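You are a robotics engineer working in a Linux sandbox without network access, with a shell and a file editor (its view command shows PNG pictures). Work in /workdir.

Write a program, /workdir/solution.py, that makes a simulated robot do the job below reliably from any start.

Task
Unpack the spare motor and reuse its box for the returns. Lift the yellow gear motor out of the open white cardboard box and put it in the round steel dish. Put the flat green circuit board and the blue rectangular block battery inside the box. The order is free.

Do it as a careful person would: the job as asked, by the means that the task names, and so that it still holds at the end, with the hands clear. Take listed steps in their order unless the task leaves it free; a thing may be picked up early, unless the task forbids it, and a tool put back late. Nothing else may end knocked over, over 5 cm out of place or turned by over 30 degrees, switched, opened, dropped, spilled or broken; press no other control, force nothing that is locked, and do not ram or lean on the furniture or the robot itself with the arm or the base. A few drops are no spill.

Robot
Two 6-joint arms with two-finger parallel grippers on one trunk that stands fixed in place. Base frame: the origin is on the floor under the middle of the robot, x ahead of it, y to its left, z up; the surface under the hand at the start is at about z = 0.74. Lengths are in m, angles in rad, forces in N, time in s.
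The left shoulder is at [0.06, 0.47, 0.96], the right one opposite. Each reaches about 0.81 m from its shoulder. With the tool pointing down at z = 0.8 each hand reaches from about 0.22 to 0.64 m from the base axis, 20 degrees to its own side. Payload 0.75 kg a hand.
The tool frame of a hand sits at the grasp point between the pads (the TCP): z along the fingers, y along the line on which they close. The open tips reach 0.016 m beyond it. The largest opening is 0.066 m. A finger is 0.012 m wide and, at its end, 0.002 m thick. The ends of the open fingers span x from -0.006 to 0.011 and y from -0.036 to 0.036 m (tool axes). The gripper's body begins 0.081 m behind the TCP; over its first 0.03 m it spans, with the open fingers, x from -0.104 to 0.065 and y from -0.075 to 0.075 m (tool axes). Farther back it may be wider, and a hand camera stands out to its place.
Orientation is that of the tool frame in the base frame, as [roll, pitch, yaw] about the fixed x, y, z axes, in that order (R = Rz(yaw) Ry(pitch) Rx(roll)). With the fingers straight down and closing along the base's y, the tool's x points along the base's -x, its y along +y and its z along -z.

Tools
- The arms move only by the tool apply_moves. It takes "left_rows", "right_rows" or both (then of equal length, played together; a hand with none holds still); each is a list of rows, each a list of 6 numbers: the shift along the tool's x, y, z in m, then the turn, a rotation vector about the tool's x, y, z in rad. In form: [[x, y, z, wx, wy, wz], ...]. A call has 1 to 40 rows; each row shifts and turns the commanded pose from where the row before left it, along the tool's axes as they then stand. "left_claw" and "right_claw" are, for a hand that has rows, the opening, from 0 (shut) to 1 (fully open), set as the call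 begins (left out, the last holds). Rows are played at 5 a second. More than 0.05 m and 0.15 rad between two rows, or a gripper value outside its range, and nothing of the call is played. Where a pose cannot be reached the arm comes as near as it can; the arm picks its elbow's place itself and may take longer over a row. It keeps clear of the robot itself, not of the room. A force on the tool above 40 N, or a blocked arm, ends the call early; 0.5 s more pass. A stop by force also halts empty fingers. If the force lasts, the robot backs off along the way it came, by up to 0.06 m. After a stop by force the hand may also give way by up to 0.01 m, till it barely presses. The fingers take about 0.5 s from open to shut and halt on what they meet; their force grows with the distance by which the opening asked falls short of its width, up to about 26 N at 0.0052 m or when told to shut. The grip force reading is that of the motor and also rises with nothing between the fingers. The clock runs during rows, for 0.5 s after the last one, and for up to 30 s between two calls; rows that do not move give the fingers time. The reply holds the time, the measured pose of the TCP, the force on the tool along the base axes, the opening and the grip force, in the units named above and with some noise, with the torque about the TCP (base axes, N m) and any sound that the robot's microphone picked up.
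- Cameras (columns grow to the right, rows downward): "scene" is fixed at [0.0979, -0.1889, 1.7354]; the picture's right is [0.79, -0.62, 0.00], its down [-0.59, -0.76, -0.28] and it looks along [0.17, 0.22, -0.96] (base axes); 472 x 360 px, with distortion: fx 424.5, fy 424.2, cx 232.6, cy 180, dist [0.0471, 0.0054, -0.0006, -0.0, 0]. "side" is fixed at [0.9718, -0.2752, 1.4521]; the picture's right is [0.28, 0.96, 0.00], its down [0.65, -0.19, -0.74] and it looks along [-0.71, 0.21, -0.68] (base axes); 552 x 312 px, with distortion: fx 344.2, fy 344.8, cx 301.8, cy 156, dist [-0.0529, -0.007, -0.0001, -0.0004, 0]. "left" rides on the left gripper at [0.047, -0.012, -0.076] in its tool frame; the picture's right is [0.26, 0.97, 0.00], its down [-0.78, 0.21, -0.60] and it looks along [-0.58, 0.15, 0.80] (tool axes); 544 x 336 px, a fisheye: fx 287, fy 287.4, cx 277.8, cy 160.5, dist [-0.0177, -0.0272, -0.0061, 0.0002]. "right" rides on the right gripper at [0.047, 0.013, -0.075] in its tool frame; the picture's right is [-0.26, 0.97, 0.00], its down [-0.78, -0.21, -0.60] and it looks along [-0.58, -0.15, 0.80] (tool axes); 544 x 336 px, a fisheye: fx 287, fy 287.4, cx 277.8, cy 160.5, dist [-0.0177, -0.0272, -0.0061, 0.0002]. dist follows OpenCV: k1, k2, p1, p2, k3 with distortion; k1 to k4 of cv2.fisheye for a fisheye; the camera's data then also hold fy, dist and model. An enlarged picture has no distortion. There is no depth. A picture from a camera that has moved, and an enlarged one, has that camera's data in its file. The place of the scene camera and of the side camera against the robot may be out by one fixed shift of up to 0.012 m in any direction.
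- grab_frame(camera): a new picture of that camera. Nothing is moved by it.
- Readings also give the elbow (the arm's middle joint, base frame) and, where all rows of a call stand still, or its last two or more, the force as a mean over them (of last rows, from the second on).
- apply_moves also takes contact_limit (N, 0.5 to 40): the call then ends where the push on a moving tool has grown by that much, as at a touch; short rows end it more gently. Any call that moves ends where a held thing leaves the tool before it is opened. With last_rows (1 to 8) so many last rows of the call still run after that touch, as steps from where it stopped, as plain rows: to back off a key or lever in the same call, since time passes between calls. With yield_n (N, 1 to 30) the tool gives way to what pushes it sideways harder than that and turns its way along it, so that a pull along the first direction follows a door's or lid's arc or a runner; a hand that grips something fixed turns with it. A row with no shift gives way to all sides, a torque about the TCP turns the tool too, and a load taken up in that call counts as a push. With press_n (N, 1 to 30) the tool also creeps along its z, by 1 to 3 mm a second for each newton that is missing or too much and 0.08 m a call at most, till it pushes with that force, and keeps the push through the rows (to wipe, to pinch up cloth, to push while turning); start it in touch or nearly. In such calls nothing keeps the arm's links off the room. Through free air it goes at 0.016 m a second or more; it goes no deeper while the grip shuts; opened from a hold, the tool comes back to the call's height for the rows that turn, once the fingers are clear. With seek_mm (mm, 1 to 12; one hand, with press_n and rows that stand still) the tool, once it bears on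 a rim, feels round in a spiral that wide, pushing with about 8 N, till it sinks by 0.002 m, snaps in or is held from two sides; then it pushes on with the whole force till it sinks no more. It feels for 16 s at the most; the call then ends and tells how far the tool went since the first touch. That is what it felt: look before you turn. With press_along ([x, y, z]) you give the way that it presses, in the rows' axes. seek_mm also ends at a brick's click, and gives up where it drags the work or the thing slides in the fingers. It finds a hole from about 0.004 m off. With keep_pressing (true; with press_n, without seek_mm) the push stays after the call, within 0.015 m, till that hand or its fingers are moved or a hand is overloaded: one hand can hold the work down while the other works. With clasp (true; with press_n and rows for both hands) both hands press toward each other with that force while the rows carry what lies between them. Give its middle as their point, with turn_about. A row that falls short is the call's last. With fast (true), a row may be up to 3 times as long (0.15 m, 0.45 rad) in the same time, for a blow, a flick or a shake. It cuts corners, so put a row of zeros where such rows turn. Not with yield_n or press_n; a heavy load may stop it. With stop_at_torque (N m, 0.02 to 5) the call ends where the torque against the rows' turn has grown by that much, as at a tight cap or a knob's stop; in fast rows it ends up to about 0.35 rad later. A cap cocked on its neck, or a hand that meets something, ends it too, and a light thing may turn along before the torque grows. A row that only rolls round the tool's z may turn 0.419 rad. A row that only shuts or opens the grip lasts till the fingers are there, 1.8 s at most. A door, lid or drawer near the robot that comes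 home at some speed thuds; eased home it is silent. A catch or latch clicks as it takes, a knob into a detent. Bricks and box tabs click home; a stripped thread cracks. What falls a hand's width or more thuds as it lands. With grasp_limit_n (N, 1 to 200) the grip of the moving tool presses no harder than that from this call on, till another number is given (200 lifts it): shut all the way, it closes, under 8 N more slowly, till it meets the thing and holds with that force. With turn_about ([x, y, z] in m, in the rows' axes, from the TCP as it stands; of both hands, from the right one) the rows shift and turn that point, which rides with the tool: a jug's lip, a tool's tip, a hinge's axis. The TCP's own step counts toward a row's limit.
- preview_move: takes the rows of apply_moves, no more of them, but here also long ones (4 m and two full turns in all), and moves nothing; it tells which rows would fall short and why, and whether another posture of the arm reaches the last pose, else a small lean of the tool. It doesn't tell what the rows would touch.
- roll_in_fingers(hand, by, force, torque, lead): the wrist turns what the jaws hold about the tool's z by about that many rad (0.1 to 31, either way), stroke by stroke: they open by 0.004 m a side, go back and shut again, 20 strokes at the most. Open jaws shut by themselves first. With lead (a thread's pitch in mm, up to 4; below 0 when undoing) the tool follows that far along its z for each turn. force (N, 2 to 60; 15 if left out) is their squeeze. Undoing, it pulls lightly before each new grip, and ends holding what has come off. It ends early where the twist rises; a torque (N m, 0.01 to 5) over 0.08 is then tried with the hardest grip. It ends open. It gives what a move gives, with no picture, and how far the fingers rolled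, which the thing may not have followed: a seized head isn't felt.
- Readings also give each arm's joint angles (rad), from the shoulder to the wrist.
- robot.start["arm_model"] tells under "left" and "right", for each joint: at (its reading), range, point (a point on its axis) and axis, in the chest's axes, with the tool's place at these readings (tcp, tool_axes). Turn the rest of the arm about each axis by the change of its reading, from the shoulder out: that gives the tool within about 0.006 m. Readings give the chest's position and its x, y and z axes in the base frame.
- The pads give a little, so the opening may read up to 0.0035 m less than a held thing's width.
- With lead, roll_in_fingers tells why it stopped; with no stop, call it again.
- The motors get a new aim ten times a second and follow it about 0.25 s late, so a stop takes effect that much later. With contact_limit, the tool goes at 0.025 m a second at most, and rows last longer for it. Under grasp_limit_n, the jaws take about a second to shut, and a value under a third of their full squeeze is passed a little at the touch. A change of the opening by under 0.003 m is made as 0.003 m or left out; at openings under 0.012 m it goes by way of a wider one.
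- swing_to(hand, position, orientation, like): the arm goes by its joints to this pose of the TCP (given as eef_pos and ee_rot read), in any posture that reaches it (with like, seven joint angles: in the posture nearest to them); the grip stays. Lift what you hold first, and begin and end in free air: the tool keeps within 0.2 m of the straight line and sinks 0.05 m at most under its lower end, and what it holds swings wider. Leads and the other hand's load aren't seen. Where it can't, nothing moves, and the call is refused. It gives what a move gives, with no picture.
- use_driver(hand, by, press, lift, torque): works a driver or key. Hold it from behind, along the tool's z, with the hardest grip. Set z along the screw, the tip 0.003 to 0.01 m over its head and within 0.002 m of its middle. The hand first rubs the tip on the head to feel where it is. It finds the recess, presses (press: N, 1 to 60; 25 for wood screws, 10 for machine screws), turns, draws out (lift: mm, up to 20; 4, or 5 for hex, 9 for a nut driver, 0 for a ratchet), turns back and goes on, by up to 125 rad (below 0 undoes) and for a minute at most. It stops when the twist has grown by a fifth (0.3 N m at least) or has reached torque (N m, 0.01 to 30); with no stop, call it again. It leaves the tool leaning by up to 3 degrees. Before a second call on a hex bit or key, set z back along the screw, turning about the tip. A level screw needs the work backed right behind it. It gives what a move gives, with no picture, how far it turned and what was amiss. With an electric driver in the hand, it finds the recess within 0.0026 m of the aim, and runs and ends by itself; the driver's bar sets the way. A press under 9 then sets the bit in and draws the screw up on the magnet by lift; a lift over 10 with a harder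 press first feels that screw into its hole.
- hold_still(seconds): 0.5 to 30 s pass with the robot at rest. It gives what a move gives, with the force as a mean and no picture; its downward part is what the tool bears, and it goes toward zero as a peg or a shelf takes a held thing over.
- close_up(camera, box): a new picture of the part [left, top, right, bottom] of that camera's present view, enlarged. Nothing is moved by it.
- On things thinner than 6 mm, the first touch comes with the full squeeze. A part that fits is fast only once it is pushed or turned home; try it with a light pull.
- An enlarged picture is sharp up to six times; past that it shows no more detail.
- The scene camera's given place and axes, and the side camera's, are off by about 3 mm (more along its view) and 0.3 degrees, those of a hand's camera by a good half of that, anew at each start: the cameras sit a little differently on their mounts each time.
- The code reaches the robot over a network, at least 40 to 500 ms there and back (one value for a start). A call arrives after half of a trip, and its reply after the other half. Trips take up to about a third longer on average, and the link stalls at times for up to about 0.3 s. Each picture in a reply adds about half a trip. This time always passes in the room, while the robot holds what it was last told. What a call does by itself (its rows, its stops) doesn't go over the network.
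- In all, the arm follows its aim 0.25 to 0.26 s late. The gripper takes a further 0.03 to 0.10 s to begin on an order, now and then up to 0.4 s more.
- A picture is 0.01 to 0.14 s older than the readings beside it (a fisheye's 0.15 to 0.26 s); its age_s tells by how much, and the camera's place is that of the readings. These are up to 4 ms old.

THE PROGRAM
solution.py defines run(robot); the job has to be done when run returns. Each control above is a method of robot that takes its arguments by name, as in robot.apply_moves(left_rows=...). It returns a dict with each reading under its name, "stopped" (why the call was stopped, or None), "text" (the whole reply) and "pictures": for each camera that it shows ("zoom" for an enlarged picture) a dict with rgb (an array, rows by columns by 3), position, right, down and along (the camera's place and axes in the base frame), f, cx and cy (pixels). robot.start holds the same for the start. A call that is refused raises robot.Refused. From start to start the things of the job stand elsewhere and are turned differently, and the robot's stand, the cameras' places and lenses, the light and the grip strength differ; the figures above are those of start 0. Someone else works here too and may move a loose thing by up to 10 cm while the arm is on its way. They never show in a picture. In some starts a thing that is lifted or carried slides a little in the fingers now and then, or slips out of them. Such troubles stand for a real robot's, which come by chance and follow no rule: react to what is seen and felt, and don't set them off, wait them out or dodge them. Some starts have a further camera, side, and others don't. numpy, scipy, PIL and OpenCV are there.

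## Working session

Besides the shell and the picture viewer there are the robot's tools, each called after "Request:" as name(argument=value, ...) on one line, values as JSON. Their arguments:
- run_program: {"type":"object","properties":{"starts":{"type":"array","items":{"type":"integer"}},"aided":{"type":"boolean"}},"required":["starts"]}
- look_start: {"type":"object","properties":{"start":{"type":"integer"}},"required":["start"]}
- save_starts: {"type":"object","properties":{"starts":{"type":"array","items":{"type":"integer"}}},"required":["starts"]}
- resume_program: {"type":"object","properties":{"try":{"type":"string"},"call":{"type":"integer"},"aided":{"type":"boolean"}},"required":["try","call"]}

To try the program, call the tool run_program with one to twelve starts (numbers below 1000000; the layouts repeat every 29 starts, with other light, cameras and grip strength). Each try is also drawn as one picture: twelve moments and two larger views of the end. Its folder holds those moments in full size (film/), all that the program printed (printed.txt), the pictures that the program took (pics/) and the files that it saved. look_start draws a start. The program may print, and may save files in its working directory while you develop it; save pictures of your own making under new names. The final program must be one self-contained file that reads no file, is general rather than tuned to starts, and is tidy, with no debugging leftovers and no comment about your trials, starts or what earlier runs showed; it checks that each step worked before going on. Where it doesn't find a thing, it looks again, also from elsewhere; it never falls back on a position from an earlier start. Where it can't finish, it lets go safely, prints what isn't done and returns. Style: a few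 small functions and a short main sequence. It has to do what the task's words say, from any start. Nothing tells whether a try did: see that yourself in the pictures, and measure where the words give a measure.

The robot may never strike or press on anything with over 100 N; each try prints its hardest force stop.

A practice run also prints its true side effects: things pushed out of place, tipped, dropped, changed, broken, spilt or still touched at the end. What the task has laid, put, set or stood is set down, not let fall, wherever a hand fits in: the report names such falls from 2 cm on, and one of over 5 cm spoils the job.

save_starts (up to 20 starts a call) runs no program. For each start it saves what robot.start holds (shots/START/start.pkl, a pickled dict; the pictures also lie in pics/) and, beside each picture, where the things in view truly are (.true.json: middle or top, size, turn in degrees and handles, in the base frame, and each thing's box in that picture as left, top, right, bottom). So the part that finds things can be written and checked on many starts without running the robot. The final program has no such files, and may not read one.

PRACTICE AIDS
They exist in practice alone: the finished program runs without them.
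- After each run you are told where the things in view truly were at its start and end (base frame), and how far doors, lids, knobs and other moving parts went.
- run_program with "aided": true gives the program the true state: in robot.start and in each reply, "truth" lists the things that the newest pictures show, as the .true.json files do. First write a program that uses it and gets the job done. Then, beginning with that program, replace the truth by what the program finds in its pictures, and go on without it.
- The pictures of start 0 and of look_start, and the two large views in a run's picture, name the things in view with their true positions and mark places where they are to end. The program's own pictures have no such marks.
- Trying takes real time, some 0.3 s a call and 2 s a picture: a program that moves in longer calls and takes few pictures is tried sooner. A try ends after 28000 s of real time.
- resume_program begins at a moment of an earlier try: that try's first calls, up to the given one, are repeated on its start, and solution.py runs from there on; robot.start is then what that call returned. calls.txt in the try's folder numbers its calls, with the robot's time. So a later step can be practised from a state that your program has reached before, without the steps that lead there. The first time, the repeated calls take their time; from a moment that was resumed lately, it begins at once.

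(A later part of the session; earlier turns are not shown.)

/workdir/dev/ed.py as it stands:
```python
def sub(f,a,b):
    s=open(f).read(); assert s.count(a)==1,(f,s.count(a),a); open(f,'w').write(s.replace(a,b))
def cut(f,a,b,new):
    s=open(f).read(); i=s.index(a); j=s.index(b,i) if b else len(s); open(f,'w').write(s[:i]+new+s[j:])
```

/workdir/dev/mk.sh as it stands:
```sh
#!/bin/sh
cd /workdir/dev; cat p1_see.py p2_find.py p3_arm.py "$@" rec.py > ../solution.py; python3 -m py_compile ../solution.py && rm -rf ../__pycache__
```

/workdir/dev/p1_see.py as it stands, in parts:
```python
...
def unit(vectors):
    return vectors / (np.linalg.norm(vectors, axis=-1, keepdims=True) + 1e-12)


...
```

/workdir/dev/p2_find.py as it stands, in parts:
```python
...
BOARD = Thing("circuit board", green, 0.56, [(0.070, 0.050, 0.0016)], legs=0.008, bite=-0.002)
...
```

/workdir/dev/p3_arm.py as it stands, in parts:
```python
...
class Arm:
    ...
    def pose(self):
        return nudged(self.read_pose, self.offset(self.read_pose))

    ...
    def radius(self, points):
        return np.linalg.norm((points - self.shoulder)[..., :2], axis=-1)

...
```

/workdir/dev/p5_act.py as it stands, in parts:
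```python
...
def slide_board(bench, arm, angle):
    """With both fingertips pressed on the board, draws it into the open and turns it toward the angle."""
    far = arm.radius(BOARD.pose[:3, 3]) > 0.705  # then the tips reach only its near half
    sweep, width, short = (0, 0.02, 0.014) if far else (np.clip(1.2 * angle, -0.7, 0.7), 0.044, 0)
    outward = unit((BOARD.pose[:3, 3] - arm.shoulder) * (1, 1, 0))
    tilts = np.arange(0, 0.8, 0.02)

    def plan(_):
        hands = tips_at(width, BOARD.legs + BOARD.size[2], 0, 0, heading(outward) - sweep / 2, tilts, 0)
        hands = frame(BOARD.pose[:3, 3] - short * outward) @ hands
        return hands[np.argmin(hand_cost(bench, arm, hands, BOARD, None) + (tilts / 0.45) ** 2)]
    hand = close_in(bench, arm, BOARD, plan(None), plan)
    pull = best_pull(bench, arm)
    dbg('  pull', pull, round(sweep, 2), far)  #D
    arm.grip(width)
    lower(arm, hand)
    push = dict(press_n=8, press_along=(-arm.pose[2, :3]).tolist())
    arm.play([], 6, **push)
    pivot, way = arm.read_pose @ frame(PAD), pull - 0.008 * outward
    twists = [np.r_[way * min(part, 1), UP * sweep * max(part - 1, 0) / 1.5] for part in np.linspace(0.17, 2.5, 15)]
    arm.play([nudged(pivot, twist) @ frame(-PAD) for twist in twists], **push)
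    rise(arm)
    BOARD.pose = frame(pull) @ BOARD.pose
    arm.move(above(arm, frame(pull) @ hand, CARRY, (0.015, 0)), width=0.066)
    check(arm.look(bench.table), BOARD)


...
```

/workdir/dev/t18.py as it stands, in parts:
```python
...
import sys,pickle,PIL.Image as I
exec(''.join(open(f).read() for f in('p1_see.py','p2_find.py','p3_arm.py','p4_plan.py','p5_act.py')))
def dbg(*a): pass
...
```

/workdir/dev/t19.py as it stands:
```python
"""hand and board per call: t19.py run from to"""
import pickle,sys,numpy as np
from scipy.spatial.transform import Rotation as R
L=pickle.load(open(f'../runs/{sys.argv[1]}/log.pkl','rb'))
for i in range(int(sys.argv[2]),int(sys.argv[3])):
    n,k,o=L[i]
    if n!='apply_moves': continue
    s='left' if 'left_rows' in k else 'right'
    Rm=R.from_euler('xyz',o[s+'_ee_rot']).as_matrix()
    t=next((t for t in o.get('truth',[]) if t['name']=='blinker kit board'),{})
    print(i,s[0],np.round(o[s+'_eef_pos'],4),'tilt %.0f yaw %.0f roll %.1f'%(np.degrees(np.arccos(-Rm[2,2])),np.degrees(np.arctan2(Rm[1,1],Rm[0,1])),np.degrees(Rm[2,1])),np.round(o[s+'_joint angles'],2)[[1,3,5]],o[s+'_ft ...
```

```bash
cd /workdir/dev; python - <<'E'
from ed import *
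sub('p5_act.py','''    far = arm.radius(BOARD.pose[:3, 3]) > 0.705  # then the tips reach only its near half
    sweep, width, short = (0, 0.02, 0.014) if far else (np.clip(1.2 * angle, -0.7, 0.7), 0.044, 0)
    outward = unit((BOARD.pose[:3, 3] - arm.shoulder) * (1, 1, 0))
    tilts = np.arange(0, 0.8, 0.02)
''','''    radius, outward = arm.radius(BOARD.pose[:3, 3]), unit((BOARD.pose[:3, 3] - arm.shoulder) * (1, 1, 0))
    sweep = np.clip(1.2 * angle, -0.7, 0.7) if radius < 0.705 else 0
    short = max(radius - 0.721, 0)  # as little as the arm's length allows, for off its middle the board may tip
    width, tilts = 0.044, np.arange(0, 0.82, 0.02)
''')
sub('p5_act.py',"round(sweep, 2), far)","round(sweep, 2), round(radius, 3))")
E
./mk.sh p4_plan.py p5_act.py
```

```text
(no output)
```

Request:
resume_program(try="030_start106", call=80, aided=true)

```text
start 106: the program ran to its end; ended at 396 s after 173 calls; force stops 0; side effects: none; picture: runs/034_start106/film.png
truly, at the start (base frame, m): gear motor middle [0.279, -0.044, 0.766], turned 104.0 degrees; parts dish top [0.322, 0.122, 0.754], turned -168.0 degrees; blinker kit board middle [0.552, -0.015, 0.746], turned 100.0 degrees; spares box middle [0.278, -0.047, 0.788], turned 104.0 degrees; block battery middle [0.344, -0.189, 0.764], turned -108.0 degrees; black test lead plug middle [0.51, -0.33, 0.779], turned -90.0 degrees; red test lead plug middle [0.51, -0.36, 0.779], turned -90.0 degrees; steel parts dish middle [0.322, 0.122, 0.761], turned -168.0 degrees; red test lead middle [0.44, -0.344, 0.746]; meter dial middle [0.56, -0.345, 0.778], turned to 0.0 degrees (shut 0.0, open 270.0); black test lead middle [0.502, -0.278, 0.746]; soldering iron middle [0.456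, 0.186, 0.78], turned -90.0 degrees; motor axle middle [0.296, -0.027, 0.763], turned to -0.0 degrees (shut 0.0, open 360.0); red probe middle [0.428, -0.165, 0.745], turned -90.0 degrees; black probe middle [0.47, -0.165, 0.745], turned -90.0 degrees; multimeter middle [0.57, -0.345, 0.758], turned -90.0 degrees
truly, at the end (base frame, m): gear motor middle [0.331, 0.116, 0.766], turned 38.0 degrees; parts dish top [0.322, 0.122, 0.754], turned -168.0 degrees; blinker kit board middle [0.28, -0.044, 0.762], turned -166.0 degrees; spares box middle [0.278, -0.047, 0.788], turned 104.0 degrees; block battery middle [0.27, -0.018, 0.76], turned -164.0 degrees; spares box lid middle [0.28, -0.45, 0.744], turned -90.0 degrees; supply lead plug middle [0.463, 0.419, 0.768], turned -90.0 degrees; nail brush middle [0.45, 0.57, 0.757], turned -80.0 degrees; LED lamp board middle [0.455, 0.4, 0.749], turned -90.0 degrees; microfibre cloth middle [0.289, 0.708, 0.761], its own corners [[0.334, 0.811, 0.743], [0.37, 0.695, 0.743], [0.239, 0.578, 0.743], [0.289, 0.767, 0.804]], 28% lying open; red test lead middle [0.44, -0.344, 0.746]; red test lead plug middle [0.51, -0.36, 0.779], turned -90.0 degrees; black test lead plug middle [0.51, -0.33, 0.779], turned -90.0 degrees; supply lead middle [0.532, 0.39, 0.76]; cross screwdriver middle [0.525, 0.55, 0.755], turned -86.0 degrees; soldering iron middle [0.456, 0.186, 0.78], turned -90.0 degrees
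truly, parts that move: meter dial turns from 0 (shut) to 270 (open) degrees: 0 at the start, 0 to 0 on the way, 0 at the end; motor axle turns from 0 (shut) to 360 (open) degrees: -0 at the start, -0 to -0 on the way, -0 at the end; tester power key slides from 0 (shut) to 2 (open) mm: -0 at the start, -0 to -0 on the way, -0 at the end; switch plunger slides from 0 (shut) to 2 (open) mm: -0 at the start, -0 to -0 on the way, -0 at the end; voltage dial turns from 0 (shut) to 270 (open) degrees: 0 at the start, 0 to 0 on the way, 0 at the end; heat dial turns from 0 (shut) to 270 (open) degrees: 0 at the start, 0 to 0 on the way, 0 at the end; station power key slides from 0 (shut) to 2 (open) mm: -0 at the start, -0 to -0 on the way, -0 at the end; fan power key slides from 0 (shut) to 2 (open) mm: -0 at the start, -0 to -0 on the way, -0 at the end
```

```bash
cd /workdir/dev; grep -n "ways\|TROUBLE\|  call \|err circ\|pull\|deliver\|gripped\|inside" ../runs/034_start106/dbg.txt | cut -c1-190; python ev.py 034; python t19.py 034_start106 29 38
```

```text
6:      err circuit board [ 0.2 -0.2] 1 true [0.618, -0.006, 0.746] 99.0 0
24:ways circuit board [((14.2), 'right', -60), ((17.3), 'left', 48)]
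28:      err circuit board [-1.  -0.8] 0 true [0.618, -0.006, 0.746] 99.0 0
32:      err circuit board [-0.3 -0.3] 1 true [0.618, -0.006, 0.746] 99.0 0
33:  pull [-0.04  -0.025  0.   ] 0 0.726
37:  call 31 stopped in row 2 (right hand): the force on the tool changed by as much as was asked; the commanded pose now lies on the row's line, as far along as the tool got ["stopped in ro
46:      err circuit board [-7.6 -5.1] 0 true [0.633, -0.022, 0.746] -89.0 180
47:ways circuit board [((16.0), 'right', -59), ((22.1), 'left', 53)]
51:      err circuit board [-5.3 -4. ] -1 true [0.633, -0.022, 0.746] -89.0 180
56:      err circuit board [-7.  -4.1] 0 true [0.633, -0.022, 0.746] -89.0 180
57:  pull [-0.04  -0.005  0.   ] 0 0.718
70:      err circuit board [-6.4 -4.5] 2 true [0.603, -0.033, 0.746] -92.0 180
71:ways circuit board [((9.6), 'right', -51), ((17.3), 'left', 49), ((21.0), 'right', None), ((44.2), 'right', None)]
72:  call 62 None ["right hand out of reach, approached as far as the arm can: row 1 (row 1: the arm can't take that pose from this posture; short by 0.01 m and 0.052 rad)"]
74:  call 63 None ["right hand out of reach, approached as far as the arm can: row 1 (row 1: the arm can't take that pose from this posture; short by 0.011 m and 0.052 rad)"]
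76:  call 64 None ["right hand out of reach, approached as far as the arm can: row 1 (row 1: the arm can't take that pose from this posture; short by 0.011 m and 0.052 rad)"]
80:      err circuit board [-6.2 -4.6] 1 true [0.603, -0.033, 0.746] -92.0 180
85:      err circuit board [-2.6 -5.1] 0 true [0.603, -0.033, 0.746] -92.0 180
86:  pull [-0.03   0.005  0.   ] -0.7 0.689
100:      err circuit board [-3.2 -5.7] 0 true [0.577, -0.038, 0.746] -133.0 180
101:ways circuit board [((5.2), 'right', None), ((7.6), 'right', -7), ((17.5), 'left', 89), ((19.8), 'right', None)]
105:      err circuit board [-3.2 -4.3] -1 true [0.577, -0.038, 0.746] -133.0 180
111:      err circuit board [-4.5 -3.7] 1 true [0.577, -0.038, 0.746] -133.0 180
118:  gripped circuit board 0.0487
124:  deliver circuit board 2.2 ideal 0.2 right lean 6 [-0.      0.006   0.0348]
143:  call 118 stopped in row 3 (right hand): the force on the tool changed by as much as was asked; the commanded pose now lies on the row's line, as far along as the tool got ["stopped in 
152:   inside circuit board 0.72
153:ways battery [((0.1), 'right', None), ((0.8), 'right', None), ((36.5), 'left', None)]
172:  gripped battery 0.0163
178:  deliver battery 0.1 ideal 0.1 right lean 1 [0.0003 0.0026 0.049 ]
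202:   inside battery 2.83
034_start106 173
  moved board calls 32 33 by 22mm 172deg to [0.633, -0.022, 0.746] 180 hand 27>56mm
  moved board calls 52 53 by 23mm -1deg to [0.611, -0.029, 0.746] 178 hand 24>51mm
  moved board calls 54 55 by 7mm -1deg to [0.604, -0.033, 0.746] 179 hand 32>37mm
  moved board calls 74 75 by 5mm 0deg to [0.607, -0.03, 0.746] 180 hand 21>16mm
  moved board calls 75 76 by 24mm -40deg to [0.583, -0.033, 0.746] 179 hand 18>44mm
  moved board calls 77 78 by 8mm -1deg to [0.577, -0.038, 0.746] 178 hand 27>29mm
  hold board@96 w48.7 f33 rel[ 4. -6. 12.]: 103:[ 4. -4. 14.] t158 end 119 29s 
  hold batt@143 w16.3 f33 rel[ 5. -0.  3.]: 157:[ 4. -4.  2.] t1 end 165 27s 
  moved board calls 167 168 by 5mm 0deg to [0.28, -0.044, 0.762] 161 hand 50>82mm
  moved batt calls 167 168 by 36mm 2deg to [0.27, -0.018, 0.76] 119 hand 26>59mm
  END {'motor': ([0.331, 0.116, 0.766], 0), 'board': ([0.28, -0.044, 0.762], 162), 'box': ([0.278, -0.047, 0.788], 0), 'batt': ([0.27, -0.018, 0.76], 119), 'dish': ([0.322, 0.122, 0.761], 0)}
29 r [ 0.5914 -0.0109  0.7816] tilt 47 yaw 133 roll -3.7 [1.06 0.99 0.29] [-14.3, -14.1, 4.7] [0.618, -0.006, 0.746] 99.0 0  
30 r [ 0.6004 -0.0046  0.7722] tilt 46 yaw 132 roll -3.6 [1.12 0.88 0.33] [-18.3, -17.2, 7.2] [0.618, -0.006, 0.746] 99.0 0  
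31 r [ 0.6007 -0.0039  0.7684] tilt 47 yaw 132 roll -3.5 [1.13 0.87 0.32] [21.1, 17.9, -4.6] [0.618, -0.006, 0.746] 99.0 0  STOP
32 r [ 0.6029 -0.0014  0.7684] tilt 48 yaw 132 roll -3.5 [1.14 0.87 0.3 ] [-16.8, -14.7, 8.9] [0.618, -0.006, 0.746] 99.0 0 press 
33 r [ 0.568  -0.0282  0.7582] tilt 50 yaw 132 roll -3.0 [1.   1.24 0.04] [-8.3, -10.1, 22.5] [0.633, -0.022, 0.746] -89.0 180 press 
34 r [ 0.5679 -0.0282  0.7584] tilt 50 yaw 132 roll -3.2 [1.   1.24 0.04] [3.6, 6.5, -1.7] [0.633, -0.022, 0.746] -89.0 180  
35 r [ 0.5629 -0.0332  0.7594] tilt 48 yaw 132 roll -3.7 [0.98 1.26 0.07] [7.8, 11.4, -15.1] [0.633, -0.022, 0.746] -89.0 180  
36 r [ 0.5665 -0.0312  0.7773] tilt 49 yaw 131 roll -3.3 [0.95 1.26 0.09] [0.0, -2.1, -6.9] [0.633, -0.022, 0.746] -89.0 180  
37 r [ 0.5419 -0.0481  0.8204] tilt 50 yaw 132 roll -2.6 [0.77 1.47 0.04] [8.4, 12.8, -11.5] [0.633, -0.022, 0.746] -89.0 180  
```

```bash
cd /workdir/dev; python - <<'E'
from ed import *
sub('p5_act.py','''    sweep = np.clip(1.2 * angle, -0.7, 0.7) if radius < 0.705 else 0
    short = max(radius - 0.721, 0)  # as little as the arm's length allows, for off its middle the board may tip
    width, tilts = 0.044, np.arange(0, 0.82, 0.02)
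''','''    sweep = np.clip(1.2 * angle, -0.7, 0.7) if radius < 0.697 else 0
    short = max(radius - 0.708, 0)                # what the arm lacks to reach the board's middle
    width, tilts = 0.044, np.arange(0, 0.69, 0.02)  # any flatter, and the tips don't grip
''')
E
./mk.sh p4_plan.py p5_act.py
```

```text
(no output)
```

Request:
resume_program(try="030_start106", call=80, aided=true)

```text
start 106: the program ran to its end; ended at 358 s after 148 calls; force stops 0; side effects: none; picture: runs/035_start106/film.png
truly, at the start (base frame, m): gear motor middle [0.279, -0.044, 0.766], turned 104.0 degrees; parts dish top [0.322, 0.122, 0.754], turned -168.0 degrees; blinker kit board middle [0.552, -0.015, 0.746], turned 100.0 degrees; spares box middle [0.278, -0.047, 0.788], turned 104.0 degrees; block battery middle [0.344, -0.189, 0.764], turned -108.0 degrees; black test lead plug middle [0.51, -0.33, 0.779], turned -90.0 degrees; red test lead plug middle [0.51, -0.36, 0.779], turned -90.0 degrees; steel parts dish middle [0.322, 0.122, 0.761], turned -168.0 degrees; red test lead middle [0.44, -0.344, 0.746]; meter dial middle [0.56, -0.345, 0.778], turned to 0.0 degrees (shut 0.0, open 270.0); black test lead middle [0.502, -0.278, 0.746]; soldering iron middle [0.456, 0.186, 0.78], turned -90.0 degrees; motor axle middle [0.296, -0.027, 0.763], turned to -0.0 degrees (shut 0.0, open 360.0); red probe middle [0.428, -0.165, 0.745], turned -90.0 degrees; black probe middle [0.47, -0.165, 0.745], turned -90.0 degrees; multimeter middle [0.57, -0.345, 0.758], turned -90.0 degrees
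truly, at the end (base frame, m): gear motor middle [0.331, 0.116, 0.766], turned 38.0 degrees; parts dish top [0.322, 0.122, 0.754], turned -168.0 degrees; blinker kit board middle [0.278, -0.054, 0.753], turned 13.0 degrees; spares box middle [0.278, -0.047, 0.788], turned 104.0 degrees; block battery middle [0.268, -0.019, 0.759], turned -163.0 degrees; spares box lid middle [0.28, -0.45, 0.744], turned -90.0 degrees; supply lead plug middle [0.463, 0.419, 0.768], turned -90.0 degrees; nail brush middle [0.45, 0.57, 0.757], turned -80.0 degrees; LED lamp board middle [0.455, 0.4, 0.749], turned -90.0 degrees; microfibre cloth middle [0.289, 0.708, 0.761], its own corners [[0.334, 0.811, 0.743], [0.37, 0.695, 0.743], [0.239, 0.578, 0.743], [0.289, 0.767, 0.804]], 28% lying open; red test lead middle [0.44, -0.344, 0.746]; red test lead plug middle [0.51, -0.36, 0.779], turned -90.0 degrees; black test lead plug middle [0.51, -0.33, 0.779], turned -90.0 degrees; supply lead middle [0.532, 0.39, 0.76]; cross screwdriver middle [0.525, 0.55, 0.755], turned -86.0 degrees; push switch bin middle [0.52, -0.627, 0.765], turned -90.0 degrees
truly, parts that move: meter dial turns from 0 (shut) to 270 (open) degrees: 0 at the start, 0 to 0 on the way, 0 at the end; motor axle turns from 0 (shut) to 360 (open) degrees: -0 at the start, -0 to -0 on the way, -0 at the end; tester power key slides from 0 (shut) to 2 (open) mm: -0 at the start, -0 to -0 on the way, -0 at the end; switch plunger slides from 0 (shut) to 2 (open) mm: -0 at the start, -0 to -0 on the way, -0 at the end; voltage dial turns from 0 (shut) to 270 (open) degrees: 0 at the start, 0 to 0 on the way, 0 at the end; heat dial turns from 0 (shut) to 270 (open) degrees: 0 at the start, 0 to 0 on the way, 0 at the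 end; station power key slides from 0 (shut) to 2 (open) mm: -0 at the start, -0 to -0 on the way, -0 at the end; fan power key slides from 0 (shut) to 2 (open) mm: -0 at the start, -0 to -0 on the way, -0 at the end
```

```bash
cd /workdir/dev; grep -n "ways\|TROUBLE\|  call \|err circ\|pull\|deliver\|gripped\|inside" ../runs/035_start106/dbg.txt | cut -c1-150; python ev.py 035; python t19.py 035_start106 29 37
```

```text
6:      err circuit board [ 0.2 -0.2] 1 true [0.618, -0.006, 0.746] 99.0 0
24:ways circuit board [((14.2), 'right', -61), ((17.3), 'left', 48)]
28:      err circuit board [-0.6 -0.8] 0 true [0.618, -0.006, 0.746] 99.0 0
32:      err circuit board [-0.6 -0.6] 0 true [0.618, -0.006, 0.746] 99.0 0
33:  pull [-0.04 -0.02  0.  ] 0 0.726
36:  call 30 stopped in row 2 (right hand): the force on the tool changed by as much as was asked; the commanded pose now lies on the row's line, as f
45:      err circuit board [-1.2 -2.1] 1 true [0.583, -0.031, 0.746] 99.0 0
46:ways circuit board [((8.7), 'right', -59), ((14.2), 'left', 38), ((29.6), 'right', None), ((32.6), 'left', None)]
51:      err circuit board [-0.2 -2.3] 0 true [0.583, -0.031, 0.746] 99.0 0
55:      err circuit board [ 0.5 -1.6] -1 true [0.583, -0.031, 0.746] 99.0 0
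56:  pull [-0.02  0.    0.  ] -0.7 0.68
69:      err circuit board [-0.2 -2. ] 0 true [0.562, -0.034, 0.746] 63.0 0
70:ways circuit board [((6.3), 'right', None), ((10.2), 'right', -22), ((14.0), 'left', 64), ((17.5), 'right', None)]
74:      err circuit board [ 0.5 -1.2] 0 true [0.562, -0.034, 0.746] 63.0 0
80:      err circuit board [ 1.2 -0.3] -1 true [0.562, -0.034, 0.746] 63.0 0
86:  call 71 stopped in row 3 (right hand): the force on the tool changed by as much as was asked; the commanded pose now lies on the row's line, as f
87:  gripped circuit board 0.0487
93:  deliver circuit board 1.9 ideal 0.2 right lean 7 [ 0.     -0.0004  0.0365]
113:  call 95 stopped in row 3 (right hand): the force on the tool changed by as much as was asked; the commanded pose now lies on the row's line, as 
122:   inside circuit board 0.52
123:ways battery [((0.1), 'right', None), ((0.8), 'right', None), ((36.4), 'left', None)]
141:  gripped battery 0.0163
147:  deliver battery 0.1 ideal 0.1 right lean 1 [0.0003 0.0015 0.049 ]
170:   inside battery 2.81
035_start106 148
  moved board calls 31 32 by 36mm -1deg to [0.59, -0.026, 0.746] 0 hand 33>65mm
  moved board calls 33 34 by 8mm 0deg to [0.583, -0.031, 0.746] 0 hand 35>41mm
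  moved board calls 50 51 by 4mm -1deg to [0.586, -0.028, 0.746] 0 hand 21>21mm
  moved board calls 51 52 by 18mm -36deg to [0.568, -0.03, 0.746] 0 hand 21>37mm
  moved board calls 53 54 by 6mm 1deg to [0.562, -0.034, 0.746] 0 hand 27>30mm
  hold board@72 w48.7 f33 rel[ 3. -5. 11.]: 79:[ 4. -5. 17.] t23 end 96 32s 
  hold batt@119 w16.3 f33 rel[ 5. -0.  2.]: 128:[ 3. -3.  1.] t1 131:[ 3. -3.  4.] t2 end 140 26s 
  moved board calls 142 143 by 5mm -1deg to [0.277, -0.052, 0.756] 12 hand 56>91mm
  moved batt calls 142 143 by 35mm 3deg to [0.268, -0.019, 0.759] 114 hand 26>60mm
  END {'motor': ([0.331, 0.116, 0.766], 0), 'board': ([0.278, -0.054, 0.753], 4), 'box': ([0.278, -0.047, 0.788], 0), 'batt': ([0.268, -0.019, 0.759], 115), 'dish': ([0.322, 0.122, 0.761], 0)}
29 r [ 0.5924 -0.0131  0.7711] tilt 40 yaw 133 roll -3.6 [1.12 0.83 0.5 ] [-13.7, -10.7, 5.2] [0.618, -0.006, 0.746] 99.0 0  
30 r [ 0.5931 -0.0114  0.7684] tilt 40 yaw 133 roll -3.6 [1.13 0.82 0.5 ] [21.6, 18.8, -3.7] [0.618, -0.006, 0.746] 99.0 0  STOP
31 r [ 0.5952 -0.0091  0.7685] tilt 41 yaw 133 roll -3.5 [1.14 0.82 0.48] [-18.4, -16.3, 10.6] [0.619, -0.004, 0.746] 100.0 0 press 
32 r [ 0.5632 -0.0293  0.7677] tilt 44 yaw 133 roll -4.4 [0.97 1.19 0.22] [9.4, 9.7, 11.0] [0.59, -0.026, 0.746] 99.0 0 press 
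33 r [ 0.5624 -0.03    0.768 ] tilt 44 yaw 133 roll -4.1 [0.97 1.19 0.22] [15.1, 12.2, -1.2] [0.589, -0.026, 0.746] 99.0 0  
34 r [ 0.5562 -0.0356  0.7687] tilt 41 yaw 133 roll -4.0 [0.95 1.21 0.26] [14.5, 15.6, -10.8] [0.583, -0.031, 0.746] 99.0 0  
35 r [ 0.5602 -0.0326  0.7867] tilt 43 yaw 133 roll -4.6 [0.92 1.21 0.26] [6.0, 5.5, -8.6] [0.583, -0.031, 0.746] 99.0 0  
36 r [ 0.5449 -0.0441  0.8272] tilt 45 yaw 133 roll -4.6 [0.78 1.37 0.22] [15.1, 14.0, -6.8] [0.583, -0.031, 0.746] 99.0 0  
```

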